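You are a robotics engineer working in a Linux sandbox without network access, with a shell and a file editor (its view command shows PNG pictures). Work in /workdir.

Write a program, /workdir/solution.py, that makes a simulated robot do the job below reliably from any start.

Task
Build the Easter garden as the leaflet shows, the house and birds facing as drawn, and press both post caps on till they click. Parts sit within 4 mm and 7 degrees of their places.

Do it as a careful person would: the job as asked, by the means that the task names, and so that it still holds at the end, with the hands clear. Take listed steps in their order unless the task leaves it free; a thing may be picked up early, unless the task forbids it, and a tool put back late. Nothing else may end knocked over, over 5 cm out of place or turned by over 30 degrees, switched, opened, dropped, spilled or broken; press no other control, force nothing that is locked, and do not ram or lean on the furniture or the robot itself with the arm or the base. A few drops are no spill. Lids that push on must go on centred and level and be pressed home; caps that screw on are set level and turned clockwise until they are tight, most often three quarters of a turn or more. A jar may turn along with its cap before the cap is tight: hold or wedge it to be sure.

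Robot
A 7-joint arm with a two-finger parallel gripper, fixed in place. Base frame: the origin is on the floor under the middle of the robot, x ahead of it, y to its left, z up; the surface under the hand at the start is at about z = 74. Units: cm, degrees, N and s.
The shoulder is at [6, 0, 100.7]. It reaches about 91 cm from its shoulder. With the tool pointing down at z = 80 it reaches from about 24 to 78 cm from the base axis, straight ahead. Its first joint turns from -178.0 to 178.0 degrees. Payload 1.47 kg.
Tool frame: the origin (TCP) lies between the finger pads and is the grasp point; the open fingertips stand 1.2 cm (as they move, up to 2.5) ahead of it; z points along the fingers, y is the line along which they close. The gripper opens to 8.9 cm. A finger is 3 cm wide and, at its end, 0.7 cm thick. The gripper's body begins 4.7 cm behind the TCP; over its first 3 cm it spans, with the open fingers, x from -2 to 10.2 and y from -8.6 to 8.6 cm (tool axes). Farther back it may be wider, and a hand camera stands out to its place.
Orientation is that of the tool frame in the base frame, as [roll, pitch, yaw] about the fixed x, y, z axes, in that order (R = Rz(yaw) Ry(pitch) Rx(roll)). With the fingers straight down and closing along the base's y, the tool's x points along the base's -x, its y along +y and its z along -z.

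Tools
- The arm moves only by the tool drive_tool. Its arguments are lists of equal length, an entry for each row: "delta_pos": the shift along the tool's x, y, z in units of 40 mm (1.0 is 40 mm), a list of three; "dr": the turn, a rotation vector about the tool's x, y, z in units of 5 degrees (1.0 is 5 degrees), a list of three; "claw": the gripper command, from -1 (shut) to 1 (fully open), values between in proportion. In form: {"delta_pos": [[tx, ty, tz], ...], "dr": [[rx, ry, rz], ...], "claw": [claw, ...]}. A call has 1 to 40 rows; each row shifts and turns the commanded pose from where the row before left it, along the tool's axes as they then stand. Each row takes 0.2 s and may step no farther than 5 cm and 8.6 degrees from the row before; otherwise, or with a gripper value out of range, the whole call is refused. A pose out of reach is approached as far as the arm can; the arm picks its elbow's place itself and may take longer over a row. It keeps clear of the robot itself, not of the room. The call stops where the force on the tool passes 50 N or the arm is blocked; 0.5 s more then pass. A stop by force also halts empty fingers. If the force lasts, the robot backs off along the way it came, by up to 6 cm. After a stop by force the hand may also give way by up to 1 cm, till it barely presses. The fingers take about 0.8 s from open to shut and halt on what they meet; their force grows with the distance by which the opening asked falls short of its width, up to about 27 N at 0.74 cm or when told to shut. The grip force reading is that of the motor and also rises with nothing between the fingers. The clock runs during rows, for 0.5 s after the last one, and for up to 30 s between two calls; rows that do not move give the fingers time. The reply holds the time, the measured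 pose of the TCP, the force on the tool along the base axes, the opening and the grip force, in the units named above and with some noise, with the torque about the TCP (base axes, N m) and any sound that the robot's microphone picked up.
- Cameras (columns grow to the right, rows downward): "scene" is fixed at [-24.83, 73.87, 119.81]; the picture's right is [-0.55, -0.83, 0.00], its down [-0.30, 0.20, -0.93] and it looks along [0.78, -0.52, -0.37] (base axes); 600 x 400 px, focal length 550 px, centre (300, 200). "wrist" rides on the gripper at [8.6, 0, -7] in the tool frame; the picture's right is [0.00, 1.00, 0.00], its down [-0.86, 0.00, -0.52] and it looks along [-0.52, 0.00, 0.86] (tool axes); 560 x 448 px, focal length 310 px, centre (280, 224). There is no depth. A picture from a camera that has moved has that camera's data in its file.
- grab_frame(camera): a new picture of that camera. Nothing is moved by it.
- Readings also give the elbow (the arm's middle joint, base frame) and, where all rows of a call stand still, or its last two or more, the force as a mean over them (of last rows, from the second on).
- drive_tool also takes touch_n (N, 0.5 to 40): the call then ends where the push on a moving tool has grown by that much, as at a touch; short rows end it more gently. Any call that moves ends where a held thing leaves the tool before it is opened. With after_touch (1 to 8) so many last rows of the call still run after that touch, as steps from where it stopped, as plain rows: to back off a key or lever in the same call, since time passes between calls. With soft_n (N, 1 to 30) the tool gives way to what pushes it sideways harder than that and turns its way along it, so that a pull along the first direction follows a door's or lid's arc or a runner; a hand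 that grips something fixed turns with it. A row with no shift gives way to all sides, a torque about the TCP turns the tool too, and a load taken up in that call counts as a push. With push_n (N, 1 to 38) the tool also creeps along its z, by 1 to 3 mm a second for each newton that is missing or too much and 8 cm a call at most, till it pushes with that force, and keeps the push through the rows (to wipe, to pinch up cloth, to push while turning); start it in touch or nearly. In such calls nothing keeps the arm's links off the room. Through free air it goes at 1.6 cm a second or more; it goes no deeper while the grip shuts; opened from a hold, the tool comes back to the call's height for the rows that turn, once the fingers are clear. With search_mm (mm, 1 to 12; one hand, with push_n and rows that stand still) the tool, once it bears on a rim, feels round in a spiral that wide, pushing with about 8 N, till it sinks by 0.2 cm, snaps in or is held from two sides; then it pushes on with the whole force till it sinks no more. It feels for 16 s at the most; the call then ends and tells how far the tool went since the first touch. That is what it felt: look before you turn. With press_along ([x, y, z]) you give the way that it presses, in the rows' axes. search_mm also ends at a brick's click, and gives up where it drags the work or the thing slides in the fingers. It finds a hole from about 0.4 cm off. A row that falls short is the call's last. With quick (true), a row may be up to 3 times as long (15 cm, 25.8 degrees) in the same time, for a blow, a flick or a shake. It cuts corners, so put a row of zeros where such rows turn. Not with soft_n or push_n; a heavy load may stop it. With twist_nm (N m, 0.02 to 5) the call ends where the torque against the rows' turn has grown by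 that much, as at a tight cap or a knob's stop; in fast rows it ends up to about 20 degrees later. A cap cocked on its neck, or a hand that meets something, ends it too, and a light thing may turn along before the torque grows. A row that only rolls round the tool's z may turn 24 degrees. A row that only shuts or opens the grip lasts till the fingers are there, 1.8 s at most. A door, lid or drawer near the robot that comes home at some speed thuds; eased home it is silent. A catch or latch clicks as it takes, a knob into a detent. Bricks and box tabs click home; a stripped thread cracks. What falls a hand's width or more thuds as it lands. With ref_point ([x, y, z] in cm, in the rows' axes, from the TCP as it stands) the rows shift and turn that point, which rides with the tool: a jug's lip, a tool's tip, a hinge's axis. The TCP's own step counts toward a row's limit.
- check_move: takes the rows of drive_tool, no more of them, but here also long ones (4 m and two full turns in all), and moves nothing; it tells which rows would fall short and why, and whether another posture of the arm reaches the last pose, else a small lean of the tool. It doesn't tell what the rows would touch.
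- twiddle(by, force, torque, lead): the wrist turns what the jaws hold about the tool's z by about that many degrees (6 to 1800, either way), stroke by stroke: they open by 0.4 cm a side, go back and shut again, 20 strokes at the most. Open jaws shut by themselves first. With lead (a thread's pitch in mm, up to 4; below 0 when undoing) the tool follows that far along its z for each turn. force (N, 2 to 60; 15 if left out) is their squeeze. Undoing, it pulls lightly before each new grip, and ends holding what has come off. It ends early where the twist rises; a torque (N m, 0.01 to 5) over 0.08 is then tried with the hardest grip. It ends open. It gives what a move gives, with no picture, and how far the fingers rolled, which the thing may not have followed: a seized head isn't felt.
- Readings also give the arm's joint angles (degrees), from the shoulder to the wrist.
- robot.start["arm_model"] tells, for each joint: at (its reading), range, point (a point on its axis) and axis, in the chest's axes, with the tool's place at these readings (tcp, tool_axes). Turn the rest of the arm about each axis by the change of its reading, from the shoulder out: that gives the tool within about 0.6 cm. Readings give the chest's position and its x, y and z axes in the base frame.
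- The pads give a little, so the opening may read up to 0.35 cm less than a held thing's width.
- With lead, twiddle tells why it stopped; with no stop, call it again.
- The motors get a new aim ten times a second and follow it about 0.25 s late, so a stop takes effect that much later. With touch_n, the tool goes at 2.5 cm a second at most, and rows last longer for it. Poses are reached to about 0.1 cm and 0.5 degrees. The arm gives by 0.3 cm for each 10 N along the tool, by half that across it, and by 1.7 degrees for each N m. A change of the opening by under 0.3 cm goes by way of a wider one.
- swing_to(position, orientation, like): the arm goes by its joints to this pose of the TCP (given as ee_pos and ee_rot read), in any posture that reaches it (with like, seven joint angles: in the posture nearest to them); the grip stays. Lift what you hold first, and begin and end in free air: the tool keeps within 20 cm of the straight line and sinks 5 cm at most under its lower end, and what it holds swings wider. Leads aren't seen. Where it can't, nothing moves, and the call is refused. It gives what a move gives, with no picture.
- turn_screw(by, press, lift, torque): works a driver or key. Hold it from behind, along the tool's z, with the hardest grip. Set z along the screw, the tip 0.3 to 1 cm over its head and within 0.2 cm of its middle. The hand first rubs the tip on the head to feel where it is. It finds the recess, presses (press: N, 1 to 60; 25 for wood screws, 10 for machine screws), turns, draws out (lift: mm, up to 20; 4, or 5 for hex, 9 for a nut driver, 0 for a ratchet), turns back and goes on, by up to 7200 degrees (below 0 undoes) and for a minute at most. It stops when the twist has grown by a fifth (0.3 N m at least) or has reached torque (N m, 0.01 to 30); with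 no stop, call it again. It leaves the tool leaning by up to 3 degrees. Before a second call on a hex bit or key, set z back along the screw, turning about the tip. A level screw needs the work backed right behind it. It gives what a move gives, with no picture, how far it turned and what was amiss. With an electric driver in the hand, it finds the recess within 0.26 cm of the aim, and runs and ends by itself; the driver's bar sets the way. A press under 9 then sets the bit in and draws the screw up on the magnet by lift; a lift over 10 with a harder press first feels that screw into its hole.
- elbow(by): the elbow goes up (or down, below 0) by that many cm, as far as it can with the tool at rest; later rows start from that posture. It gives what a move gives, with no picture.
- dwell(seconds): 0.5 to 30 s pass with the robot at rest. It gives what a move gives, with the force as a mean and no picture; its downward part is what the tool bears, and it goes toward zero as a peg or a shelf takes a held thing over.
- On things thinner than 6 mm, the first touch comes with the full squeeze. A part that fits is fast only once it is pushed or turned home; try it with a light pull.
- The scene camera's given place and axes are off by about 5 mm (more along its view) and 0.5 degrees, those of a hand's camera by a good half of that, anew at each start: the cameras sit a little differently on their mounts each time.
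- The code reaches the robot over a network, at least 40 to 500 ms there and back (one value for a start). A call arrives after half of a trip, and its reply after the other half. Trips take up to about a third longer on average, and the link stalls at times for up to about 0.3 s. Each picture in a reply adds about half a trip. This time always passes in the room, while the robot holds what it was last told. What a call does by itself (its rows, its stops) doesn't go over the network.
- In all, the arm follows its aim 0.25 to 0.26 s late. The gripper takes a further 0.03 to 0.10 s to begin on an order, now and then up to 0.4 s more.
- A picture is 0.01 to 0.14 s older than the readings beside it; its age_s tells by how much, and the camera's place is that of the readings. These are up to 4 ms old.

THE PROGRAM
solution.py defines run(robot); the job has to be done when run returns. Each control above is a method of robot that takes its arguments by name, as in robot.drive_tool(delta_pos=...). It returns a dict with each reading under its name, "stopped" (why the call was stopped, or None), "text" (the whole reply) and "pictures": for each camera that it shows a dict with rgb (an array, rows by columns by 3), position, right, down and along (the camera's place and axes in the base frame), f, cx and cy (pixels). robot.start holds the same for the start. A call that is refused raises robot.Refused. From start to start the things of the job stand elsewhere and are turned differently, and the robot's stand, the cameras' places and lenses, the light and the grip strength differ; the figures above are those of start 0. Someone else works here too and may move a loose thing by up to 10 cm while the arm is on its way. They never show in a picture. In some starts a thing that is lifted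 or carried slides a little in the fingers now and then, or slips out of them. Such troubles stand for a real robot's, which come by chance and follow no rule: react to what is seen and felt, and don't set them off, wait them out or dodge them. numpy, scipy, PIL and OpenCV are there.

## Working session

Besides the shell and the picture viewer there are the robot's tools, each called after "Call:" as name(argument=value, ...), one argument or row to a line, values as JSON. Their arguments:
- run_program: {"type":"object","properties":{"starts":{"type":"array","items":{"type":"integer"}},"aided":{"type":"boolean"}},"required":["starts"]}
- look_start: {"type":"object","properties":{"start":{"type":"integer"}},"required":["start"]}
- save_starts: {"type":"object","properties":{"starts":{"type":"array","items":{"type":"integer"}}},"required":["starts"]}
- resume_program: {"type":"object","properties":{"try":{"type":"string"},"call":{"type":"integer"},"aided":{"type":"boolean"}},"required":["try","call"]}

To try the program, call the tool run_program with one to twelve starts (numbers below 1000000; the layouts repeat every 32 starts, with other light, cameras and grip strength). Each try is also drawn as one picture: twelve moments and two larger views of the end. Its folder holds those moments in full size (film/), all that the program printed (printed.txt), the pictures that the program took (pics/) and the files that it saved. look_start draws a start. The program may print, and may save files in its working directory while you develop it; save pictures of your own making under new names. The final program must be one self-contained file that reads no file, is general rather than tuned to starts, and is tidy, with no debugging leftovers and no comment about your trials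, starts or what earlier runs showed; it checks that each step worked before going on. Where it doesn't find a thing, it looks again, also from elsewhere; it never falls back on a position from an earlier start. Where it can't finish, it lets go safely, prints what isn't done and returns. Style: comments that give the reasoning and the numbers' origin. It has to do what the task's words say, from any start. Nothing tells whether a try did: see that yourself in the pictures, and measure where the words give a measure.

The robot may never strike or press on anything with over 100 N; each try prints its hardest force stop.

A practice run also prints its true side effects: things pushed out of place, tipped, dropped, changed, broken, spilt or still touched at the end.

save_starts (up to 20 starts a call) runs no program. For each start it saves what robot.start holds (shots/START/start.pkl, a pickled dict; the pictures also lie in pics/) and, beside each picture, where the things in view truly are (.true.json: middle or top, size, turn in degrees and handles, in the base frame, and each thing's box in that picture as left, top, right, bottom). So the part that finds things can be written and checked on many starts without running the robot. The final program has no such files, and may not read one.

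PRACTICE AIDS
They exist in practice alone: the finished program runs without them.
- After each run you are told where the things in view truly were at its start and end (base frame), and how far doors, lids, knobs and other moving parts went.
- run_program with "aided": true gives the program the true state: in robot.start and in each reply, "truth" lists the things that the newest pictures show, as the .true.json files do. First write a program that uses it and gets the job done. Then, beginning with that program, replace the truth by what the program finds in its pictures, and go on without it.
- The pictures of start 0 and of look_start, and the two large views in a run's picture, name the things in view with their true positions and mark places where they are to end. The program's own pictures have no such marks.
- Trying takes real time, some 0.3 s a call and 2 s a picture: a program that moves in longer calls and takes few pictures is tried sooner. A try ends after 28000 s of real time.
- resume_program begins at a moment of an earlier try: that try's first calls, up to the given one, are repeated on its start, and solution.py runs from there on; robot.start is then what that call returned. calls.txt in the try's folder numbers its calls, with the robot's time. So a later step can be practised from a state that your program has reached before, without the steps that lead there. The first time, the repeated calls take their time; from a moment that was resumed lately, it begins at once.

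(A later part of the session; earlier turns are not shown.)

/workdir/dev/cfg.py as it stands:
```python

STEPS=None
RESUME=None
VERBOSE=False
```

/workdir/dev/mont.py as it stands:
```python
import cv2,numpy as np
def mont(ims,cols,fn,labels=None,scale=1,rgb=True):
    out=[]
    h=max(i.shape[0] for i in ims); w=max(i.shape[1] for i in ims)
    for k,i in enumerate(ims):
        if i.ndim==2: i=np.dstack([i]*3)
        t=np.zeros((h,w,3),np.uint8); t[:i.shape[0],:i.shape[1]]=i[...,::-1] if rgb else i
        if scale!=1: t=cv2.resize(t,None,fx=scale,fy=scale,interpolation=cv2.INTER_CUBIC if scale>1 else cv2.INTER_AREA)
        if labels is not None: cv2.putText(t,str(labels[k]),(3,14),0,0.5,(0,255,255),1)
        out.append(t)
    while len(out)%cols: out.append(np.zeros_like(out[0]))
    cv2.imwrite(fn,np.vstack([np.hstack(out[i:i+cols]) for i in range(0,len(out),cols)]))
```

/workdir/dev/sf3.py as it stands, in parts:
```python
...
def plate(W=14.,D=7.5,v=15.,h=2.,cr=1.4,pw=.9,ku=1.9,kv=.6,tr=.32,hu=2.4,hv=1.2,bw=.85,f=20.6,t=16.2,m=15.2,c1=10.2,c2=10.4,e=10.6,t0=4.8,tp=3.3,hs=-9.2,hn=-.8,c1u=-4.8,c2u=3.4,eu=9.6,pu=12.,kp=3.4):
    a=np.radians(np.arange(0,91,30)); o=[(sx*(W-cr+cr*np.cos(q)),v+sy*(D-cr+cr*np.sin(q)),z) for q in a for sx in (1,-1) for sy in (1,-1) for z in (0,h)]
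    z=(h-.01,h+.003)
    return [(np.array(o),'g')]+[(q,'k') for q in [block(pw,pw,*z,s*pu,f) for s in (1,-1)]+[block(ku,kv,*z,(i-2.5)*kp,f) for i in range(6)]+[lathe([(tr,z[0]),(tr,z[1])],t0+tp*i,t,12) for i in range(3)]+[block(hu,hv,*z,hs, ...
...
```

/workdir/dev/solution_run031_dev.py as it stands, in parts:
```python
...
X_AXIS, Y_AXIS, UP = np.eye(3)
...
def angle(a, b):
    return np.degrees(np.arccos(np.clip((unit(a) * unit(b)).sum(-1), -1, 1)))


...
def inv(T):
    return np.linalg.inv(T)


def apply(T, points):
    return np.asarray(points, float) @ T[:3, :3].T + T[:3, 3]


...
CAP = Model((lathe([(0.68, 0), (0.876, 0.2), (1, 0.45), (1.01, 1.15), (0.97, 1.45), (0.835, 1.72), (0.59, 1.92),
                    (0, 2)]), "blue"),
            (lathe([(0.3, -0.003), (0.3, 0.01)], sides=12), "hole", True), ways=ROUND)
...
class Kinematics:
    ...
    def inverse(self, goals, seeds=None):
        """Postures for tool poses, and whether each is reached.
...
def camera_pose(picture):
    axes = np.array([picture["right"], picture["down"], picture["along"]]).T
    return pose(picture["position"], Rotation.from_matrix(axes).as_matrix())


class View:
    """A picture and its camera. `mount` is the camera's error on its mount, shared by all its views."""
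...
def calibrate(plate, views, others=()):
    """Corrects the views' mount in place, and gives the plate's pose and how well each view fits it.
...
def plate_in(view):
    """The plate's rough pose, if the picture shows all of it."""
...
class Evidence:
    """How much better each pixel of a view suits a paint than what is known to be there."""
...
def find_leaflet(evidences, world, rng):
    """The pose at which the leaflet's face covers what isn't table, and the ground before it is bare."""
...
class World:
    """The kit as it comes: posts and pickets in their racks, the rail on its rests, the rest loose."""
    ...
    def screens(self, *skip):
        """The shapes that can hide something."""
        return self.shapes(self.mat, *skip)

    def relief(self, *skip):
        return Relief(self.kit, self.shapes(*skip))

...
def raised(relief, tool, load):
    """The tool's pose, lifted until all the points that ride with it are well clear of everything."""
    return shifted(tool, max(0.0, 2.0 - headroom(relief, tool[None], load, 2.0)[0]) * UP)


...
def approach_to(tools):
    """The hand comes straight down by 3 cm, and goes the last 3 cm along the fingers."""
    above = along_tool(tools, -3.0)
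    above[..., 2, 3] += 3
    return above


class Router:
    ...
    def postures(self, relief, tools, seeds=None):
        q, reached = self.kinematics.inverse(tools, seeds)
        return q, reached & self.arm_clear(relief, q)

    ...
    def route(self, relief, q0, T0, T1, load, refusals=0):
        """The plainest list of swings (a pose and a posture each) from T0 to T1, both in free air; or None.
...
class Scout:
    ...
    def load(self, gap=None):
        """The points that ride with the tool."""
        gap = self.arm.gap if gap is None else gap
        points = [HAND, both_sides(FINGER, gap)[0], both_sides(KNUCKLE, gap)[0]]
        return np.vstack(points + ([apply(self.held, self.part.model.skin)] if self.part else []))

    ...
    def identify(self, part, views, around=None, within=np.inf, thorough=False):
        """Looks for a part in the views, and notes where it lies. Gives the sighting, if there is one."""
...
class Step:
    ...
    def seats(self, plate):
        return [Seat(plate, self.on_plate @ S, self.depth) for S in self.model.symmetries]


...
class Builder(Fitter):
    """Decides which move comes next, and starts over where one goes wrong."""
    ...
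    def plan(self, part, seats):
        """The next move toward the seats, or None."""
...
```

```bash
cd /workdir; awk '$2>640 && $2<1000' runs/032_start24/calls.txt | awk '{printf "%s:%s:%s ", $1,$2,substr($4,1,2)}'; ls runs/032_start24/pics | head -5; ls runs/032_start24/pics | wc -l; cat dev/mk.sh; cat dev/hooks.py | head -120
```

```text
368:658.6:dr 369:661.1:sw 370:662.3:dw 371:662.5:gr 372:664.7:dr 373:666.6:dr 374:667.9:dr 375:669.4:dr 376:670.6:dr 377:671.8:sw 378:674.5:sw 379:675.7:sw 380:677.4:dr 381:678.6:dw 382:679.0:gr 383:680.6:dr 384:682.0:dr 385:685.6:dr 386:686.6:dr 387:687.8:dr 388:689.3:dr 389:690.7:dr 390:692.3:dr 391:694.4:sw 392:695.7:dw 393:695.9:gr 394:697.9:sw 395:699.1:dw 396:699.3:gr 397:702.3:sw 398:703.6:dw 399:703.9:gr 400:707.7:dr 401:711.9:sw 402:713.1:dw 403:713.3:gr 404:715.0:dr 405:716.6:sw 406:717.9:dw 407:718.1:gr 408:720.0:sw 409:721.3:dw 410:721.5:gr 411:725.9:sw 412:727.1:dw 413:727.4:gr 414:735.2:dr 415:739.0:sw 416:740.2:dw 417:740.5:gr 418:742.6:dr 419:744.5:dr 420:745.9:dr 421:747.4:dr 422:748.7:dr 423:750.0:sw 424:751.1:sw 425:752.3:sw 426:753.5:sw 427:755.2:dr 428:756.4:dw 429:756.7:gr 430:758.3:dr 431:759.9:dr 432:761.1:dw 433:761.4:gr 434:763.4:dr 435:768.0:dr 436:770.4:dr 437:774.6:dr 438:775.7:dr 439:779.6:dr 440:781.9:dr 441:785.9:dr 442:787.1:dr 443:791.1:dr 444:793.5:dr 445:794.6:dr 446:799.4:dr 447:802.1:dr 448:803.0:dr 449:804.2:dr 450:805.7:dr 451:807.1:dr 452:808.3:dw 453:808.6:gr 454:810.4:dr 455:813.1:sw 456:814.3:dw 457:814.5:gr 458:816.4:sw 459:817.6:dw 460:817.9:gr 461:823.9:sw 462:825.1:dw 463:825.3:gr 464:856.9:dr 465:859.4:sw 466:861.2:sw 467:864.0:dr 468:866.4:sw 469:867.6:dw 470:867.8:gr 471:869.9:sw 472:871.1:dw 473:871.4:gr 474:873.6:sw 475:875.2:sw 476:876.6:sw 477:909.1:dr 478:911.0:sw 479:913.7:dr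 480:917.1:sw 481:918.3:dw 482:918.6:gr 483:920.6:sw 484:921.9:dw 485:922.1:gr 486:953.7:dr 487:956.1:sw 488:958.0:sw 489:961.0:dr 490:963.4:sw 491:964.7:dw 492:965.0:gr 493:967.1:sw 494:968.4:dw 495:968.6:gr 496:970.9:sw 497:972.4:sw 498:973.9:sw 000_scene.json
000_scene.png
000_wrist.json
000_wrist.png
001_scene.json
368
#!/bin/bash
# mk.sh [STEPS] [RESUME] [VERBOSE] [extra.py]
cd /workdir; printf '\nSTEPS=%s\nRESUME=%s\nVERBOSE=%s\n' "${1:-None}" "${2:-None}" "${3:-False}" > dev/cfg.py
cat src/*.py dev/cfg.py dev/hooks.py $4 > solution.py; python3 -m py_compile solution.py


# ---- development hooks ----
import pickle, time, os, traceback, re, copy
np.set_printoptions(precision=2, suppress=True, linewidth=220)
LOG = open(globals().get('LOGNAME', 'log.txt'), 'w'); T0 = time.time(); STATE = dict(calls=0, depth=0, job=None, pics=[])
ALL = [MAT, HOLDERS, PLATE, LEAFLET, POST, PICKET, RAIL, CAP, HOUSE, ROOF, HEN, CHICK, EGG, *TULIPS.values()]
def log(*a):
    LOG.write(f"[{STATE['calls']:4d} {time.time()-T0:5.0f}] " + '  ' * STATE['depth'] + ' '.join(map(str, a)) + '\n'); LOG.flush()
class Pk(pickle.Pickler):
    def persistent_id(self, o):
        if isinstance(o, Model): return ALL.index(o)
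        if isinstance(o, Relief): return 'relief'
        if isinstance(o, type) and o in (World, Thing, Seat, Kinematics, Step): return o.__name__
class Un(pickle.Unpickler):
    def persistent_load(self, i): return None if i == 'relief' else globals()[i] if isinstance(i, str) else ALL[i]
def kitp(T, m=None):
    w = STATE['job'].world; A = inv(w.kit) @ T
    return f"{apply(A, m.middle) if m else A[:3,3]} tilt {angle(A[:3,2],UP):.0f} yaw {np.degrees(np.arctan2(A[1,0],A[0,0])):.0f}"
def snap(job):
    w = job.world
    return None if w is None else dict(things=[(t.name, ALL.index(t.model), t.T, None if t.carrier is None else t.carrier.name) for t in (w.mat, w.holders, w.plate, w.leaflet, *w.parts)],
                                       tint=w.tint, held=job.held if job.part else None, part=job.part and w.parts.index(job.part))
class Spy:
    def __init__(s, r): s.r = r; s.start = r.start; s.Refused = r.Refused
    def __getattr__(s, n):
        f = getattr(s.r, n)
        def g(**k):
            STATE['calls'] += 1
            try: o = f(**k)
            except s.r.Refused as e: log('REFUSED', n, e); raise
            job = STATE['job']
            if n == 'grab_frame':
                if job: STATE['pics'].append(dict(call=STATE['calls'], cam=k['camera'], pic={a: b for a, b in o['pictures'][k['camera']].items() if a != 'rgb'}, T=camera_pose(o['pictures'][k['camera']]) @ inv(job.arm.camera), gap=job.arm.gap, mount=job.arm.mount.copy(), snap=snap(job), truth=o.get('truth')))
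            else:
                extra = [l for l in o['text'].split('\n') if l and not re.match(r'(time|ee_pos|ee_rot|force|torque|finger_gap|grasp_force|joint angles|elbow|chest|joints allow|stopped in)', l) and not (l.startswith('mean force') and 'push_n' not in k)]
                opts = {a: b for a, b in k.items() if a in ('touch_n', 'push_n', 'search_mm')}
                if extra or o['stopped'] or np.linalg.norm(o['force']) > 3 or STATE.get('verbose'):
                    h = ''
                    if STATE.get('seat') and job.part: 
                        F = inv(STATE['seat'].T) @ pose(o['ee_pos'], Rotation.from_euler('xyz', o['ee_rot'], degrees=True).as_matrix()) @ job.held
                        h = 'foot %s %.1f' % (F[:3, 3], np.degrees(np.arctan2(F[1, 0], F[0, 0])))
                    log('.', *opts.values(), 'F', o['force'], 'gap', o['finger_gap'], h, '|', (o['stopped'] or '').replace('stopped in ', '').replace('the force on the tool changed by as much as was asked', 'TOUCH').split(';')[0][:90], '|', ' '.join(extra)[:200])
            return o
        return g
def wrap(cls, name, before=None, after=None):
    f = getattr(cls, name)
    def g(self, *a, **k):
        if before:
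            t = before(self, *a, **k)
            if t: log(name, t)
        STATE['depth'] += 1
        try: r = f(self, *a, **k)
        except Setback as e: log('SETBACK in', name, e); raise
        finally: STATE['depth'] -= 1
        if after:
            t = after(self, r, *a, **k)
            if t: log(name, '->', t)
        return r
    setattr(cls, name, g)
def sight(s): return f"sup {s.support:.2f} paint {s.paint:.1f} area {s.area:.1f} merit {s.merit:.1f}"
def movetxt(job, part, pl):
    if not pl: return 'NONE'
    m = pl; K = job.world.kit; a, b = inv(K) @ part.T @ m.tool, inv(K) @ m.seat.T @ m.tool
    return f"{'ROUGH ' * m.rough}to {m.seat.carrier.name} {kitp(m.seat.T)} cost {m.cost:.1f} risk {m.risk:.1f} w {m.width:.2f} open {m.opening:.1f} lean {angle(a[:3,2],-UP):.0f}/{angle(b[:3,2],-UP):.0f} cam {a[:3,0].round(1)} {b[:3,0].round(1)} tcp {m.tool[:3,3]}"
def reg_before(job, c, *a, **k): STATE['washeld'] = job.held
def reg(job, r, c, *a, **k):
    H, H0 = job.held, STATE['washeld']; e = difference(H, H0, np.zeros(3))
    return f"{r} foot moved {e[:3]} turn(tool) {np.degrees(e[3:]).round(1)} spin {np.degrees(e[3:]) @ H0[:3,2]:.1f}"
def save_state(job, name):
    with open(name, 'wb') as f:
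        Pk(f).dump(dict(calls=STATE['calls'], world=job.world, steps=job.steps, clicks=job.arm.clicks, kin=job.arm.kinematics, mount=job.arm.mount, camera=job.arm.camera, aim=job.arm.aim, asked=job.arm.asked_gap, q=job.arm.q))
    pickle.dump(STATE['pics'], open('pics.pkl', 'wb'))
def step_before(job, step):
    if not STATE.get('mock'): save_state(job, f"state{STATE['calls']:04d}.pkl")
    return f"==== {step.index} {NAMES[step.model]} move {step.moves}"
def ins_before(job, seat): STATE['seat'] = seat; STATE['verbose'] = VERBOSE
def ins_after(job, r, seat): STATE['seat'] = None; STATE['verbose'] = False
def track_before(job, c, v): STATE['was'] = c.T
def track_after(job, r, c, v):
    e = difference(c.T, STATE['was'], c.model.middle)
    if not r or np.abs(e[:2]).max() > 0.06 or abs(e[5]) > 0.004: return f"{c.name} {r} {e[:2]} {np.degrees(e[5]):.2f}"
def sink_before(job, seat, force):
    F = inv(seat.T) @ job.arm.T @ job.held; A = inv(seat.T) @ job.arm.aim @ job.held
    STATE['hover'] = f"aim {A[:2,3]} {np.degrees(np.arctan2(A[1,0],A[0,0])):.1f} hover {F[:3,3]}"
def sink_after(job, r, seat, force):
    F = inv(seat.T) @ job.arm.T @ job.held
    return f"{'HARD ' * (force > 4)}{STATE['hover']} end {F[:3,3]} {np.degrees(np.arctan2(F[1,0],F[0,0])):.1f} F {job.arm.force}"
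_steps = leaflet_steps
def leaflet_steps():
    s = _steps()
    for k, x in enumerate(s): x.index = k
    return [s[k] for k in STEPS] if STEPS is not None else s
def hook_all():
    wrap(Builder, 'work_on', step_before)
    wrap(Builder, 'plan', None, lambda j, r, p, s: movetxt(j, p, r))
    wrap(Builder, 'plan_aside', None, lambda j, r, p: movetxt(j, p, r))
    wrap(Builder, 'clear_away', lambda j, p: p.name)
    wrap(Builder, 'make_room', lambda j, p: p.name)
    wrap(Builder, 'inspect', lambda j, s: 'all')
    wrap(Builder, 'recover', lambda j: 'holding' if j.part else None)
    wrap(Scout, 'identify', None, lambda j, r, p, *a, **k: f"{p.name} " + (kitp(p.T, p.model) + ' ' + sight(r) if r else 'NONE'))
    wrap(Scout, 'search', lambda j, p, *a: p.name)
    wrap(Scout, 'track', track_before, track_after)
    wrap(Scout, 'get_bearings', None, lambda j, r: f"kit {j.world.kit[:3,3]} mount {j.arm.mount[:3,3]} leaflet {kitp(j.world.leaflet.T)}")
    wrap(Fitter, 'pick', None, lambda j, r, p, m, v: f"gap {j.arm.gap} of {m.width} off {(j.held @ m.tool)[:3,3]}")
    wrap(Fitter, 'last_look', lambda j, p, v: STATE.update(wasp=p.T), lambda j, r, p, v: f"{difference(p.T, STATE['wasp'], p.model.middle)[:3]}")
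    wrap(Fitter, 'regard', reg_before, reg)
    wrap(Fitter, 'replan', lambda j, *a: 'now')
    wrap(Fitter, 'insert', ins_before, ins_after)
    wrap(Fitter, 'sink', sink_before, sink_after)
    wrap(Fitter, 'held_sideways', None, lambda j, r: str(r))
    wrap(Fitter, 'standing', None, lambda j, r, p, s, v: f"{p.name} {r if r is None else round(r,2)} n{len(v)} {difference(p.T, s.T, p.model.middle)[:3]} turn {differ(p.model, p.T, s.T)[1]:.1f}")
    wrap(Fitter, 'faces_right', None, lambda j, r, p, s: str(r))
    wrap(Fitter, 'press', lambda j, p, f: f"{p.name} {f}")
def load_job(robot, path):
    st = Un(open(path, 'rb')).load(); job = Builder.__new__(Builder); arm = Arm.__new__(Arm)
    arm.robot, arm.kinematics, arm.mount, arm.camera, arm.aim, arm.asked_gap, arm.clicks = robot, st['kin'], st['mount'], st['camera'], st['aim'], st['asked'], 0
    arm.read(robot.start); arm.clicks = st.get('clicks', 0)
    job.robot, job.arm, job.rng, job.router, job.world, job.part, job.held = robot, arm, np.random.default_rng(0), Router(arm.kinematics), st['world'], None, None
```

```bash
cd /workdir; awk '$2>970 && $2<1130' runs/032_start24/calls.txt | awk '{printf "%s:%s:%s ", $1,$2,substr($4,1,2)}'; echo; cat dev/lib.py; sed -n 120,200p dev/hooks.py; cat src/c_kin.py; ls runs/032_start24/pics | sed -n 150,160p; grep -c grab runs/032_start24/calls.txt; awk '$1<=463 && /grab/' runs/032_start24/calls.txt | wc -l
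```

```text
496:970.9:sw 497:972.4:sw 498:973.9:sw 499:1006.2:dr 500:1008.2:sw 501:1011.0:dr 502:1014.5:sw 503:1015.7:dw 504:1015.9:gr 505:1018.0:sw 506:1019.2:dw 507:1019.4:gr 508:1051.0:dr 509:1057.3:sw 510:1058.5:dw 511:1058.8:gr 512:1060.8:dr 513:1062.8:dr 514:1064.1:dr 515:1065.7:dr 516:1067.0:dr 517:1068.2:sw 518:1070.1:sw 519:1072.0:sw 520:1073.0:sw 521:1073.9:dr 522:1075.2:dw 523:1075.4:gr 524:1076.9:dr 525:1078.2:dr 526:1079.5:dw 527:1079.7:gr 528:1082.0:dr 529:1087.9:dr 530:1090.2:dr 531:1091.2:dr 532:1092.3:dr 533:1093.9:dr 534:1095.0:dr 535:1096.2:dw 536:1096.4:gr 537:1098.3:dr 538:1100.6:sw 539:1101.8:dw 540:1102.0:gr 541:1104.1:sw 542:1105.3:dw 543:1105.5:gr 544:1107.4:sw 545:1108.8:dw 546:1109.1:gr 547:1115.5:dr 548:1120.3:sw 549:1121.5:dw 550:1121.7:gr 551:1123.2:dr 552:1124.5:sw 553:1125.8:dw 554:1126.0:gr 555:1128.1:sw 556:1129.5:dw 557:1129.8:gr 
import glob,os,pickle,time,sys,json
_src=os.environ.get('SRC') or os.path.join(os.path.dirname(os.path.abspath(__file__)),'..','src')
for _f in sorted(glob.glob(_src+'/*.py')): exec(compile(open(_f).read(),_f,'exec'))
from mont import mont
np.set_printoptions(precision=3,suppress=True,linewidth=200)
def overlay(things,v,S=2,at=None,half=None,gamma=.75,col=(0,255,255),others=()):
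    if at is None: M=np.array([[S,0,(S-1)/2],[0,S,(S-1)/2]]); size=tuple((v.size*S).astype(int))
    else: c=v.pixels(at); M=np.array([[S,0,half*S-S*c[0]],[0,S,half*S-S*c[1]]]); size=(int(2*half*S),)*2
    im=cv2.warpAffine(v.rgb,M,size,flags=cv2.INTER_CUBIC); im=(255*(im/255.)**gamma).astype(np.uint8)
    for m,T in things:
        p,n=outline(m,T,v,others)
        for q in v.pixels(apply(T,p))@M[:,:2].T+M[:,2]: cv2.circle(im,tuple(np.round(q).astype(int)),1 if S>2 else 0,col,-1)
    return im
def views_of(run,mount=None):
    mount=np.eye(4) if mount is None else mount; L=pickle.load(open(f'/workdir/runs/{run}/log.pkl','rb'))
    out=[]
    for l in L:
        v=View(l['pic'],mount,l['T'],l['gap']) if l['cam']=='wrist' else View(l['pic'],np.eye(4)); v.tag=l.get('tag'); v.truth=l.get('truth'); v.cam=l['cam']; out.append(v)
    return out
def yaw(T): return np.degrees(np.arctan2(T[1,0],T[0,0]))
def cal_views(run):
    K,m=pickle.load(open(f'/workdir/runs/{run}/cal.pkl','rb')); return K,views_of(run,m)
def topview(vs,K,z=0,S=8,U=(-58,58),W=(-16,52),grid=10):
    u,w=np.meshgrid(np.arange(U[0],U[1],1/S),np.arange(W[1],W[0],-1/S)); X=apply(K,np.stack([u,w,u*0+z],-1)); best=np.full(u.shape,1e9); im=np.zeros(u.shape+(3,),np.uint8)
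    for v in vs:
        p=v.pixels(X); d=np.linalg.norm((X-v.T[:3,3])[...,:2],axis=-1)/(v.T[2,3]-74); ok=v.shows(p,1)&(d<best); best[ok]=d[ok]
        im[ok]=cv2.remap(v.rgb,p.astype(np.float32),None,cv2.INTER_LINEAR)[ok]
    for k in range(-60,60,grid):
        if U[0]<k<U[1]: im[::5,int((k-U[0])*S)]=255; cv2.putText(im,str(k),(int((k-U[0])*S),im.shape[0]-3),0,.4,(255,255,0))
        if W[0]<k<W[1]: im[int((W[1]-k)*S),::5]=255; cv2.putText(im,str(k),(2,int((W[1]-k)*S)),0,.4,(255,255,0))
    return im
def shape_fit(fn,par,free,items,dof=(),reaches=(5,3,2,1.5),sig=.5):
    """items: list of [T,views]; fits shared shape parameters and each item's pose"""
    par=dict(par); par0=dict(par); E=np.eye(6)[list(dof)]; nd=len(dof)
    def pts(raw,key):
        k,i,j,t=key; P=[np.asarray(r[0],float) for r in raw]; off=np.cumsum([0]+[len(p) for p in P]); P=np.vstack(P); return P[off[k]+i]*(1-t)[:,None]+P[off[k]+j]*t[:,None]
    for reach in reaches:
        m=Model(*fn(**par)); own=np.concatenate([[k]*len(s.ends) for k,s in enumerate(m.solids)]); ends=np.vstack([s.ends for s in m.solids]); D=[]
        for n,(T,vs) in enumerate(items):
            for mt in match(m,T,vs,reach):
                a,d=m.edges[:,0],m.edges[:,1]-m.edges[:,0]; t=((mt[1][:,None]-a)*d).sum(-1)/(d*d).sum(-1); e=np.linalg.norm(a+np.clip(t,0,1)[...,None]*d-mt[1][:,None],axis=-1).argmin(1)
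                D.append((n,mt,(own[e],ends[e,0],ends[e,1],t[np.arange(len(e)),e])))
        def un(x): return {**par,**dict(zip(free,x))},[nudged(T,x[len(free)+n*nd:len(free)+n*nd+nd]@E if nd else np.zeros(6),T[:3,3]) for n,(T,_) in enumerate(items)]
        def res(x):
            p,Ts=un(x); raw=fn(**p)
            return np.concatenate([misses(Ts[n],mt[0],pts(raw,key),mt[2],mt[3])*mt[4] for n,mt,key in D]+[[(p[k]-par0[k])/sig for k in free]])
        s=least_squares(res,np.r_[[par[k] for k in free],np.zeros(nd*len(items))],loss='cauchy',f_scale=max(.3,reach/5),max_nfev=12)
        par,Ts=un(s.x)
        for it,T in zip(items,Ts): it[0]=T
    print(fn.__name__,'med',np.median(np.abs(s.fun)).round(2),{k:round(float(par[k]),3) for k in free}); return par
import inspect
def defaults(fn): return {k:p.default for k,p in inspect.signature(fn).parameters.items()}
def labels(v,things,step=1):
    yy,xx=np.mgrid[:448:step,:560:step]; rays=v.rays(np.c_[xx.ravel(),yy.ravel()]); best=np.full(len(rays),np.inf); lab=np.full(len(rays),'',object)
    for m,T in things:
        d,k=cast(m.solids,apply(inv(T),v.T[:3,3]),rays@T[:3,:3]); w=d<best; best[w]=d[w]; lab[w]=m.paints[k[w]]
    return lab.reshape(xx.shape)
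def truth_of(s):
    out={}
    for f in glob.glob(f'/workdir/shots/{s%32}/pics/*.true.json'):
        for t in json.load(open(f))['things']: out[(t['name'],*t['centre'])]=t
    return list(out.values())
TNAMES={'hen house':HOUSE,'hen house roof':ROOF,'wooden hen':HEN,'peg chick':CHICK,'garden egg':EGG,'post cap':CAP,'fence picket':PICKET,'fence post':POST,'fence rail':RAIL}
def vs_truth(m,T,truth):
    c=apply(T,m.middle); cand=[t for t in truth if TNAMES.get(t['name'])is m or ('tulip' in t['name'] and m in TULIPS.values())]
    cand=[t for t in cand if np.linalg.norm(t['centre']-c)<4]
    tilt=angle(T[:3,2],UP)
    if not cand: return f'tilt {tilt:.0f}'
    t=min(cand,key=lambda t:np.linalg.norm(t['centre']-c)); per=360/len(m.symmetries)
    y=yaw(T)+90*(m is CHICK) if not m.round else np.degrees(np.arctan2(T[1,2],T[0,2]))+90
    if m.round: per=360
    return f"d {np.round(c-t['centre'],2)} tilt {tilt:.0f}/{t['tilt']} dyaw {(y-t['yaw']+per/2)%per-per/2:.1f}"
ALL = [MAT, HOLDERS, PLATE, LEAFLET, POST, PICKET, RAIL, CAP, HOUSE, ROOF, HEN, CHICK, EGG, *TULIPS.values()]
def runpath(run):
    r,_,s=str(run).partition('s'); return glob.glob(f'/workdir/runs/{int(r):03d}_start{s or "*"}')[0]
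def shots(run):
    L=pickle.load(open(runpath(run)+'/pics.pkl','rb')); F=sorted((f for f in glob.glob(runpath(run)+'/pics/*.png') if '/000_' not in f),key=lambda f:int(os.path.basename(f).split('_')[0]))
    J=[np.array(json.load(open(f[:-3]+'json'))['position']) for f in F]
    for p in L: p['file']=F[int(np.argmin([np.abs(j-p['pic']['position']).sum() for j in J]))]
    return {p['call']:p for p in L}
def shot(run,call,P=None,off=0):
    """view, world, held part (or None), record"""
    p=(P or shots(run))[call]; f=p['file']
    pic=dict(p['pic'],rgb=cv2.imread(f)[...,::-1]); v=View(pic,p['mount'].copy(),p['T'],p['gap']) if p['cam']=='wrist' else View(pic,np.eye(4))
    s=p['snap']
    if s is None: return v,None,None,p
    W=World.__new__(World); th=[Thing(n,ALL[k],T) for n,k,T,c in s['things']]; W.mat,W.holders,W.plate,W.leaflet=th[:4]; W.parts=th[4:]; W.tint=s['tint']
    for t,(n,k,T,c) in zip(th,s['things']): t.carrier={'plate':W.plate,'holders':W.holders,None:None}[c]
    W.ground=W.relief(W.leaflet,*W.parts); p['held']=s['held']
    return v,W,(None if s['part'] is None else W.parts[s['part']]),p
    job.robot, job.arm, job.rng, job.router, job.world, job.part, job.held = robot, arm, np.random.default_rng(0), Router(arm.kinematics), st['world'], None, None
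    for t in job.world.parts: t.__dict__.setdefault('lost_at', None); t.__dict__.setdefault('fetched', False); t.__dict__.setdefault('put_off', 0)
    job.world.shift(job.world.plate, job.world.plate.T); STATE.update(job=job, calls=st['calls'])
    old = {s.index: s for s in st.get('steps', [])}
    job.steps = [old.get(s.index, s) for s in leaflet_steps()]
    job.get_bearings = lambda: None; job.troubles = (Setback, ValueError, getattr(robot, 'Refused', Setback))
    return job
_run, _Builder = run, Builder
def run(robot):
    spy = Spy(robot); hook_all()
    if 'extra_hooks' in globals(): extra_hooks()
    def make(robot):
        STATE['job'] = load_job(spy, RESUME) if RESUME else _Builder(spy)
        return STATE['job']
    try:
        job = make(spy); real = globals()['Builder']; globals()['Builder'] = type('B', (), dict(__new__=lambda c, r: job)); 
        try: _run(spy)
        finally: globals()['Builder'] = real
    except Exception: log(traceback.format_exc()); print(traceback.format_exc()[-600:])
    pickle.dump(STATE['pics'], open('pics.pkl', 'wb')); log('end')


# ---------------------------------------------------------------------------------------------
# The arm's geometry
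# ---------------------------------------------------------------------------------------------

class Kinematics:
    """Forward and inverse kinematics from the arm's own model, for many postures at once."""

    LIMIT_MARGIN = 10.0  # degrees kept free at each joint stop, for the short straight moves

    def __init__(self, start):
        model = start["arm_model"]
        chest = pose(start["chest position"], np.array(start["chest axes"], float).T)
        self.at = np.array(model["at"], float)
        self.low, self.high = (np.array(model["range"], float) + [self.LIMIT_MARGIN, -self.LIMIT_MARGIN]).T
        self.points = apply(chest, model["point"])
        self.axes = unit(model["axis"]) @ chest[:3, :3].T
        self.tool = pose(start["ee_pos"], Rotation.from_euler("xyz", start["ee_rot"], degrees=True).as_matrix())
        self.shoulder = self.points[1]
        self.skews = np.array([np.cross(np.eye(3), a) for a in self.axes])

    def forward(self, q):
        """The tool's poses, and a point on each joint's axis and that axis."""
        q = np.radians(np.atleast_2d(q) - self.at)
        R, p = np.tile(np.eye(3), (len(q), 1, 1)), np.zeros((len(q), 3))
        points, axes = np.empty((2, len(q), 7, 3))
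        for j, K in enumerate(self.skews):
            points[:, j], axes[:, j] = R @ self.points[j] + p, R @ self.axes[j]
            R = R @ (np.eye(3) + np.sin(q[:, j, None, None]) * K + (1 - np.cos(q[:, j, None, None])) * (K @ K))
            p = points[:, j] - R @ self.points[j]
        T = np.tile(np.eye(4), (len(q), 1, 1))
        T[:, :3, :3], T[:, :3, 3] = R @ self.tool[:3, :3], R @ self.tool[:3, 3] + p
        return T, points, axes

    def inverse(self, goals, seeds=None):
        """Postures for tool poses, and whether each is reached.

        Without seeds the search starts with the elbow up and keeps it there as far as the joint
        stops allow; with seeds it stays as near to them as it can, as the arm itself does.
        """
        goals = np.reshape(goals, (-1, 4, 4))
        if seeds is None:
            wrist = goals[:, :3, 3] - 15 * goals[:, :3, 2] - self.shoulder
            q = np.tile([0.0, 10, 0, 110, 0, 70, 0], (len(goals), 1))
            q[:, 0] = np.degrees(np.arctan2(wrist[:, 1], wrist[:, 0]))
            now = self.forward(q)[0]
            x = (now[:, :3, :3].transpose(0, 2, 1) @ goals[:, :3, :2])
            q[:, 6] = np.degrees(np.arctan2(x[:, 1, 0] - x[:, 0, 1], x[:, 0, 0] + x[:, 1, 1]))
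            low, high, rounds = self.low, self.high, 45
        else:
            q = np.array(np.broadcast_to(seeds, (len(goals), 7)), float)
            low, high, rounds = self.low - 0.6 * self.LIMIT_MARGIN, self.high + 0.6 * self.LIMIT_MARGIN, 15
        lever = 20.0  # cm that count as much as a radian
        for k in range(rounds + 1):
            q = np.clip(q, low, high)
            T, points, axes = self.forward(q)
            twist = Rotation.from_matrix(goals[:, :3, :3] @ T[:, :3, :3].transpose(0, 2, 1)).as_rotvec()
            error = np.c_[goals[:, :3, 3] - T[:, :3, 3], lever * twist]
            if k == rounds:
                return q, np.linalg.norm(error, axis=1) < 0.15
            J = np.concatenate([np.cross(axes, T[:, None, :3, 3] - points), lever * axes], 2)
            pull = np.zeros_like(q)
            if seeds is None and k < rounds - 12:
                pull[:, 2], pull[:, 4] = -0.3 * np.radians(q[:, 2]), -0.08 * np.radians(q[:, 4])
            free = np.ones_like(q)
            for _ in range(2):  # a joint that would pass its stop is left out, and the rest make up for it
                Jf, pf = J * free[:, :, None], pull * free
                rest = error - (pf[:, :, None] * Jf).sum(1)
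                damped = Jf.transpose(0, 2, 1) @ Jf + 0.5 * np.eye(6)
                step = pf + (Jf @ np.linalg.solve(damped, rest[:, :, None]))[..., 0]
                free = free * ~(((q <= low) & (step < 0)) | ((q >= high) & (step > 0)))
            q = q + np.degrees(step) / np.maximum(1, np.abs(step).max(1, keepdims=True) / 0.35)
298_wrist.png
303_wrist.json
303_wrist.png
306_wrist.json
306_wrist.png
314_wrist.json
314_wrist.png
319_wrist.json
319_wrist.png
330_wrist.json
330_wrist.png
182
74
```

```bash
cd /workdir; ls runs/032_start24/pics | grep png | tr '\n' ' ' | cut -c1-1500; echo; cat src/b_kit.py | sed -n 1,60p; cat runs/032_start24/pics/000_wrist.json | head -c 600; ls shots | tr '\n' ' '
```

```text
000_scene.png 000_wrist.png 001_scene.png 004_wrist.png 009_wrist.png 013_wrist.png 017_wrist.png 020_wrist.png 024_wrist.png 027_wrist.png 031_wrist.png 035_wrist.png 038_wrist.png 042_wrist.png 048_wrist.png 062_wrist.png 067_wrist.png 078_wrist.png 084_wrist.png 098_wrist.png 1000_wrist.png 1002_wrist.png 1005_wrist.png 1008_wrist.png 1011_wrist.png 1015_wrist.png 1027_wrist.png 102_wrist.png 1031_wrist.png 1046_wrist.png 1049_wrist.png 1053_wrist.png 1055_wrist.png 1060_wrist.png 1063_wrist.png 1066_wrist.png 1071_wrist.png 1086_wrist.png 1090_wrist.png 1102_wrist.png 1106_wrist.png 1109_wrist.png 1111_wrist.png 1114_wrist.png 1117_wrist.png 1120_wrist.png 1124_wrist.png 1133_wrist.png 1137_wrist.png 113_wrist.png 1148_wrist.png 1153_wrist.png 1156_wrist.png 1159_wrist.png 1162_wrist.png 120_wrist.png 132_wrist.png 137_wrist.png 163_wrist.png 169_wrist.png 180_wrist.png 184_wrist.png 194_wrist.png 199_wrist.png 212_wrist.png 216_wrist.png 231_wrist.png 235_wrist.png 248_wrist.png 252_wrist.png 263_wrist.png 269_wrist.png 279_wrist.png 284_wrist.png 298_wrist.png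 303_wrist.png 306_wrist.png 314_wrist.png 319_wrist.png 330_wrist.png 334_wrist.png 352_wrist.png 357_wrist.png 360_wrist.png 364_wrist.png 368_wrist.png 374_wrist.png 384_wrist.png 388_wrist.png 397_wrist.png 404_wrist.png 407_wrist.png 411_wrist.png 416_wrist.png 427_wrist.png 439_wrist.png 442_wrist.png 445_wrist.png 449_wrist.png 453_wrist.png 456_wrist.png 459_wrist.png 464_wrist.png 476_wrist.png 480_wrist.p



ROUND = 24  # so many turns stand for all those of a round part


class Model:
    """A rigid thing made of convex solids, in its own frame. It looks the same in `ways` turns about z."""

    def __init__(self, *solids, ways=1):
        self.ways, self.round = ways, ways == ROUND
        self.symmetries = [pose(R=turn(UP, 360 * k / ways)) for k in range(ways)]
        self.solids = [Solid(*s) for s in solids]
        self.bulk = [s for s in self.solids if not s.mark]
        self.points = np.vstack([s.points for s in self.bulk])
        self.middle = (self.points.min(0) + self.points.max(0)) / 2
        self.radius = np.linalg.norm(self.points - self.middle, axis=1).max()
        self.paints = np.array([s.paint for s in self.solids] + [""])
        self.edges = np.concatenate([s.points[s.ends] for s in self.solids])
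        self.sides = np.concatenate([s.sides for s in self.solids])
        self.sharp = np.concatenate([s.sharp for s in self.solids])
        self.core = max(self.bulk, key=lambda s: s.volume)
        self.balance = np.average([s.balance for s in self.bulk], axis=0, weights=[s.volume for s in self.bulk])
        self.corners = self.points[np.unique((self.points @ all_around(60).T).argmax(0))]

    def distance(self, points):
        return np.min([s.distance(points) for s in self.bulk], axis=0)

    def settled(self, R):
        """The attitude into which it rolls from R on level ground: its weight sinks as long as it can."""
        steps, up = unit(lathe([(0, 1), (0.02, 1), (0.07, 1)], sides=120)), R[2]  # of 0, 1 and 4 degrees, every way
        for _ in range(60):
            ups = steps @ turn_between(UP, up).T
            up = ups[((self.balance - self.points) @ ups.T).max(0).argmin()]
        return turn_between(R @ (UP if up[2] > 0.995 else up), UP) @ R

    def aspects(self):
        """What shows from each of many sides: 80 surface points, their solids and the area they stand for."""
        sides, step = all_around(150), self.radius / 22
        grid = np.stack(np.meshgrid(*[np.arange(-22.0, 23) * step] * 2), -1).reshape(-1, 2)
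        points, solids, areas = [], [], []
        for side in sides:
            origin = self.middle + 30 * self.radius * side
            rays = unit(self.middle + grid @ turn_between(UP, side)[:, :2].T - origin)
            depth, solid = cast(self.solids, origin, rays)
            hits = np.nonzero(solid >= 0)[0]
            some = hits[(np.arange(80) * 0.618 % 1 * len(hits)).astype(int)]
            points.append(origin + rays[some] * depth[some, None])
            solids.append(solid[some])
            areas.append(len(hits) * step ** 2)
        return sides, np.float32(points), np.array(solids), np.array(areas)

    def skin(self):
        """Points all over the surface."""
        return np.vstack([self.points, self.aspects[1].reshape(-1, 3)[::23]])


# ---------------------------------------------------------------------------------------------
# The kit. Its sizes and paints were measured from camera pictures of the parts.
{"position": [34.33, 11.34, 109.11], "right": [-0.0, 1.0, -0.0007], "down": [0.8561, 0.0004, 0.5169], "along": [0.5169, -0.0006, -0.8561], "f": 310.3, "cx": 280.0, "cy": 224.0, "age_s": 0.053}0 1 10 11 12 13 14 15 16 17 18 19 2 20 21 22 23 3 4 5 6 7 8 9 
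```

Call:
save_starts(
  starts=[24],
)

```text
shots/24: start.pkl, pics/000_scene.true.json, pics/000_wrist.true.json
```

```bash
cd /workdir; python3 - <<'E'
import json,glob
for f in glob.glob('shots/24/pics/*.true.json'):
    for t in json.load(open(f))['things']:
        if 'fence' not in t['name'] or 'rail' in t['name']: print({k:v for k,v in t.items() if k in('name','centre','yaw','tilt','size')})
E
ls runs/032_start24/pics | grep png | sed 's/_wrist.png//' | sort -n | awk '$1>470 && $1<620' | tr '\n' ' '; grep -n "PLATE_AT\|^LEAFLET\|^CAP\|^def find_leaflet" src/*.py
```

```text
{'name': 'fence rail', 'centre': [37.5, 20.5, 75.8], 'size': [26.0, 1.7, 0.8], 'yaw': -45.0, 'tilt': 0}
{'name': 'hen house', 'centre': [30.1, 19.6, 78.0], 'size': [4.8, 4.0, 6.8], 'yaw': 133.0, 'tilt': 0}
{'name': 'hen house roof', 'centre': [33.8, 13.4, 75.9], 'size': [6.2, 4.8, 2.8], 'yaw': -131.0, 'tilt': 9}
{'name': 'wooden tulip', 'centre': [55.5, -3.8, 75.3], 'size': [2.1, 2.1, 7.2], 'yaw': 75.0, 'tilt': 83}
{'name': 'wooden tulip', 'centre': [75.7, -1.4, 74.7], 'size': [2.1, 2.1, 7.2], 'yaw': 30.0, 'tilt': 83}
{'name': 'wooden tulip', 'centre': [82.6, 18.3, 74.7], 'size': [2.1, 2.1, 7.2], 'yaw': -2.0, 'tilt': 83}
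{'name': 'wooden hen', 'centre': [66.9, -3.1, 77.7], 'size': [4.9, 2.4, 6.2], 'yaw': 137.0, 'tilt': 0}
{'name': 'peg chick', 'centre': [84.1, 3.2, 76.7], 'size': [2.8, 3.2, 5.4], 'yaw': -173.0, 'tilt': 0}
{'name': 'fence rail', 'centre': [37.5, 20.5, 75.8], 'size': [26.0, 1.7, 0.8], 'yaw': -45.0, 'tilt': 0}
{'name': 'hen house', 'centre': [30.1, 19.6, 78.0], 'size': [4.8, 4.0, 6.8], 'yaw': 133.0, 'tilt': 0}
{'name': 'hen house roof', 'centre': [33.8, 13.4, 75.9], 'size': [6.2, 4.8, 2.8], 'yaw': -131.0, 'tilt': 9}
{'name': 'wooden tulip', 'centre': [55.5, -3.8, 75.3], 'size': [2.1, 2.1, 7.2], 'yaw': 75.0, 'tilt': 83}
{'name': 'wooden tulip', 'centre': [75.7, -1.4, 74.7], 'size': [2.1, 2.1, 7.2], 'yaw': 30.0, 'tilt': 83}
{'name': 'wooden tulip', 'centre': [82.6, 18.3, 74.7], 'size': [2.1, 2.1, 7.2], 'yaw': -2.0, 'tilt': 83}
{'name': 'wooden hen', 'centre': [66.9, -3.1, 77.7], 'size': [4.9, 2.4, 6.2], 'yaw': 137.0, 'tilt': 0}
{'name': 'peg chick', 'centre': [84.1, 3.2, 76.7], 'size': [2.8, 3.2, 5.4], 'yaw': -173.0, 'tilt': 0}
476 480 501 505 509 512 527 530 556 559 574 577 603 606 610 src/b_kit.py:67:PLATE_AT = pose((0, 15, 0))
src/b_kit.py:135:CAP = Model((lathe([(0.68, 0), (0.876, 0.2), (1, 0.45), (1.01, 1.15), (0.97, 1.45), (0.835, 1.72), (0.59, 1.92),
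src/b_kit.py:174:LEAFLET = Model(([(x, y, z) for x in (-21, 21) for y, z in ((0, 0), (0, 0.3), (10.5, 28.5), (16.5, 26), (19.1, 0))],
src/e_find.py:376:def find_leaflet(evidences, world, rng):
src/e_world.py:76:        kit = plate @ inv(PLATE_AT)
```

```bash
cd /workdir; grep -h "REFUSED" runs/*/log.txt | sed 's/^\[[^]]*\] *//' | sed 's/[0-9.]\+/N/g' | sort | uniq -c | sort -rn | head; grep -c "no way there" runs/*/log.txt | grep -v ":0"; for s in 25 26 27; do ls runs/032_start$s/pics | sed 's/_.*//' | sort -n | tail -1; tail -1 runs/032_start$s/calls.txt; done; grep -c REFUSED runs/02[5-9]*/log.txt runs/03*/log.txt
```

```text
     49 REFUSED swing_to it found no way there; nothing moved
runs/016_start7/log.txt:2
runs/018_start0/log.txt:1
runs/019_start1/log.txt:1
runs/020_start13/log.txt:6
runs/020_start5/log.txt:2
runs/021_start12/log.txt:5
runs/021_start15/log.txt:1
runs/021_start16/log.txt:1
runs/021_start8/log.txt:1
runs/025_start20/log.txt:1
runs/025_start21/log.txt:1
runs/025_start22/log.txt:3
runs/026_start23/log.txt:5
runs/027_start33/log.txt:1
runs/027_start34/log.txt:1
runs/027_start38/log.txt:3
runs/027_start39/log.txt:1
runs/030_start34/log.txt:2
runs/030_start37/log.txt:10
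runs/030_start40/log.txt:2
runs/030_start43/log.txt:1
runs/031_start40/log.txt:2
938
879 1404.3 s drive_tool
1049
987 1630.8 s drive_tool
1048
985 1675.9 s drive_tool
runs/025_start17/log.txt:0
runs/025_start18/log.txt:0
runs/025_start19/log.txt:0
runs/025_start20/log.txt:1
runs/025_start21/log.txt:0
runs/025_start22/log.txt:3
runs/026_start18/log.txt:0
runs/026_start23/log.txt:5
runs/027_start32/log.txt:0
runs/027_start33/log.txt:1
runs/027_start34/log.txt:1
runs/027_start36/log.txt:0
runs/027_start38/log.txt:3
runs/027_start39/log.txt:1
runs/028_start34/log.txt:0
runs/029_start34/log.txt:0
runs/030_start32/log.txt:0
runs/030_start34/log.txt:2
runs/030_start35/log.txt:0
runs/030_start37/log.txt:8
runs/030_start40/log.txt:2
runs/030_start41/log.txt:0
runs/030_start42/log.txt:0
runs/030_start43/log.txt:1
runs/031_start40/log.txt:2
runs/031_start42/log.txt:0
```

```bash
cd /workdir/dev; cat > t100.py <<'E'
from lib import *
import types
R='/workdir/runs/032_start24/pics/'
start=pickle.load(open('/workdir/shots/24/start.pkl','rb'))
class Rob: Refused=RuntimeError
rob=Rob(); rob.start=start
job=Builder(rob); arm=job.arm
def vw(n):
    p=json.load(open(R+f'{n:03d}_wrist.json')); p['rgb']=cv2.imread(R+f'{n:03d}_wrist.png')[...,::-1]
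    return View(p,arm.mount,camera_pose(p)@inv(arm.camera),8.86)
v=vw(4); plate=plate_in(v); views=[vw(n) for n in (4,9,13,17)]
job.world=W=World(plate,[v]); plate,sup=calibrate(plate,views,W.screens(W.plate)); print(sup)
job.world=W=World(plate,views); views+= [vw(n) for n in (20,24,27,31,35,38,42)]
W.leaflet.T=find_leaflet([Evidence(x,W) for x in views],W,job.rng)
for p in W.parts:
    if p.T is None: job.identify(p,views); print(p.name, None if p.T is None else apply(p.T,p.model.middle))
caps=[p for p in W.parts if p.model is CAP]
for s,p in zip(job.steps[:9],W.parts[:9]): p.T=W.plate.T@s.on_plate; p.carrier=W.plate
cap=min(caps,key=lambda p:p.T[0,3]); other=[c for c in caps if c is not cap][0]; other.T=W.plate.T@job.steps[9].on_plate; other.carrier=W.plate
vs=[vw(n) for n in (505,509,512)]
job.identify(cap,vs,apply(cap.T,CAP.middle),12,True); print(cap.T, angle(cap.T[:3,2],UP))
t=time.time(); m=job.plan(cap,job.steps[10].seats(W.plate)); print('plan',time.time()-t,m.cost,m.risk,m.seat.carrier.name)
tool=cap.T@m.tool; rel=W.relief(); A=approach_to(tool); print(tool); print(job.router.postures(rel,A), job.router.postures(rel,raised(rel,A,job.load())))
T0=camera_pose(json.load(open(R+'512_wrist.json')))@inv(arm.camera); q0=arm.kinematics.inverse(T0)[0][0]; print('from',q0,T0[:3,3])
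for ref in range(4):
    r=job.router.route(rel,q0,T0,raised(rel,A,job.load()),job.load(),ref); print(ref,None if r is None else [(s[0][:3,3].round(1),s[1].round()) for s in r])
for n in (527,530,556,559,574,577,603,606,610):
    T=camera_pose(json.load(open(R+f'{n}_wrist.json')))@inv(arm.camera); print(n,T[:3,3],T[:3,2],arm.kinematics.inverse(T)[0][0].round())
print(start['arm_model']['range'])
import dill
E
sed -i '/import dill/d' t100.py; OMP_NUM_THREADS=1 python3 -W ignore t100.py
```

```text
[np.float32(0.92731893), np.float32(0.9425713), np.float32(0.99386203), np.float32(0.919396)]
roof [33.694 13.405 75.914]
house [29.982 19.603 78.089]
hen [66.796 -3.059 77.766]
chick [52.477  3.231 77.437]
chick [84.041  3.246 76.813]
egg [52.959 12.341 76.963]
cap [34.648 69.165 75.057]
cap [ 5.689 39.229 75.022]
red tulip [55.492 -3.8   75.39 ]
pink tulip [75.603 -1.419 74.913]
purple tulip [82.529 18.249 74.827]
[[-0.711  0.211 -0.671  6.427]
 [ 0.679 -0.045 -0.733 39.995]
 [-0.185 -0.976 -0.111 75.199]
 [ 0.     0.     0.     1.   ]] 96.40128011993751
plan 28.696953773498535 8.821144535055815 6.300790123456812 plate
[[ 0.317  0.738  0.596  4.818]
 [ 0.346 -0.675  0.651 38.237]
 [ 0.883  0.    -0.469 76.878]
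 [ 0.     0.     0.     1.   ]]
(array([[123.245,   3.996,  -0.455, 158.605, -94.942,  58.953, 160.274]]), array([ True])) (array([[123.245,   3.996,  -0.455, 158.605, -94.942,  58.953, 160.274]]), array([ True]))
from [ 77.606  -6.953  -1.351 145.696  32.161  41.734 142.813] [ 9.616 39.002 86.16 ]
0 [(array([ 3. , 36.3, 81.3]), array([123.,   4.,  -0., 159., -95.,  59., 160.]))]
1 [(array([ 9.6, 39. , 94.2]), array([ 77., -16.,  -2., 140.,  25.,  55., 151.])), (array([ 8.6, 28.9, 94.2]), array([101., -21.,   1., 143., -23.,  77., 139.])), (array([ 3. , 36.3, 89.3]), array([123., -16.,  -0., 162., -85.,  59., 141.])), (array([ 3. , 36.3, 81.3]), array([123.,   4.,  -0., 159., -95.,  59., 160.]))]
2 [(array([ 9.2, 34. , 98.2]), array([ 75., -29.,  -3., 144.,  22.,  64., 154.])), (array([ 8.2, 24. , 98.2]), array([103., -34.,   3., 146., -20.,  87., 137.])), (array([ 3.4, 31.3, 93.3]), array([127., -35.,   4., 170., -72.,  64., 129.])), (array([ 3. , 36.3, 81.3]), array([123.,   4.,  -0., 159., -95.,  59., 160.]))]
3 [(array([  8.7,  29. , 106.2]), array([ 74., -41.,  -4., 139.,  19.,  80., 158.])), (array([  7.7,  19. , 106.2]), array([105., -44.,   5., 139., -18., 104., 134.])), (array([  3.8,  26.3, 101.3]), array([135., -60.,  10., 170., -55.,  80., 108.])), (array([ 3. , 36.3, 81.3]), array([123.,   4.,  -0., 159., -95.,  59., 160.]))]
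527 [ 3.358 45.395 84.964] [ 0.082 -0.521 -0.85 ] [95. 31. -0. 94. -2. 87. 94.]
530 [ 9.764 39.029 86.198] [-0.331  0.147 -0.932] [ 77.  -7.  -1. 145.  32.  42. 143.]
556 [ 3.388 45.361 85.012] [ 0.078 -0.519 -0.851] [95. 30. -0. 95. -2. 87. 94.]
559 [ 9.709 38.991 86.234] [-0.326  0.149 -0.933] [ 78.  -7.  -1. 146.  32.  42. 144.]
574 [ 3.347 45.338 84.991] [ 0.086 -0.516 -0.852] [95. 30. -0. 95. -2. 86. 94.]
577 [ 9.698 39.016 86.22 ] [-0.331  0.149 -0.932] [ 77.  -7.  -1. 145.  32.  42. 143.]
603 [ 3.416 45.328 85.042] [ 0.083 -0.521 -0.85 ] [95. 30. -0. 95. -2. 87. 94.]
606 [ 9.728 38.988 86.275] [-0.331  0.147 -0.932] [ 77.  -7.  -1. 145.  32.  42. 143.]
610 [ 4.795 38.261 82.892] [ 0.069  0.075 -0.995] [  93.   -5.    0.  149.   -8.   32. -127.]
[[-175.0, 175.0], [-116.0, 118.0], [-175.0, 175.0], [-3.0, 181.0], [-175.0, 175.0], [-95.0, 178.0], [-175.0, 175.0]]
```

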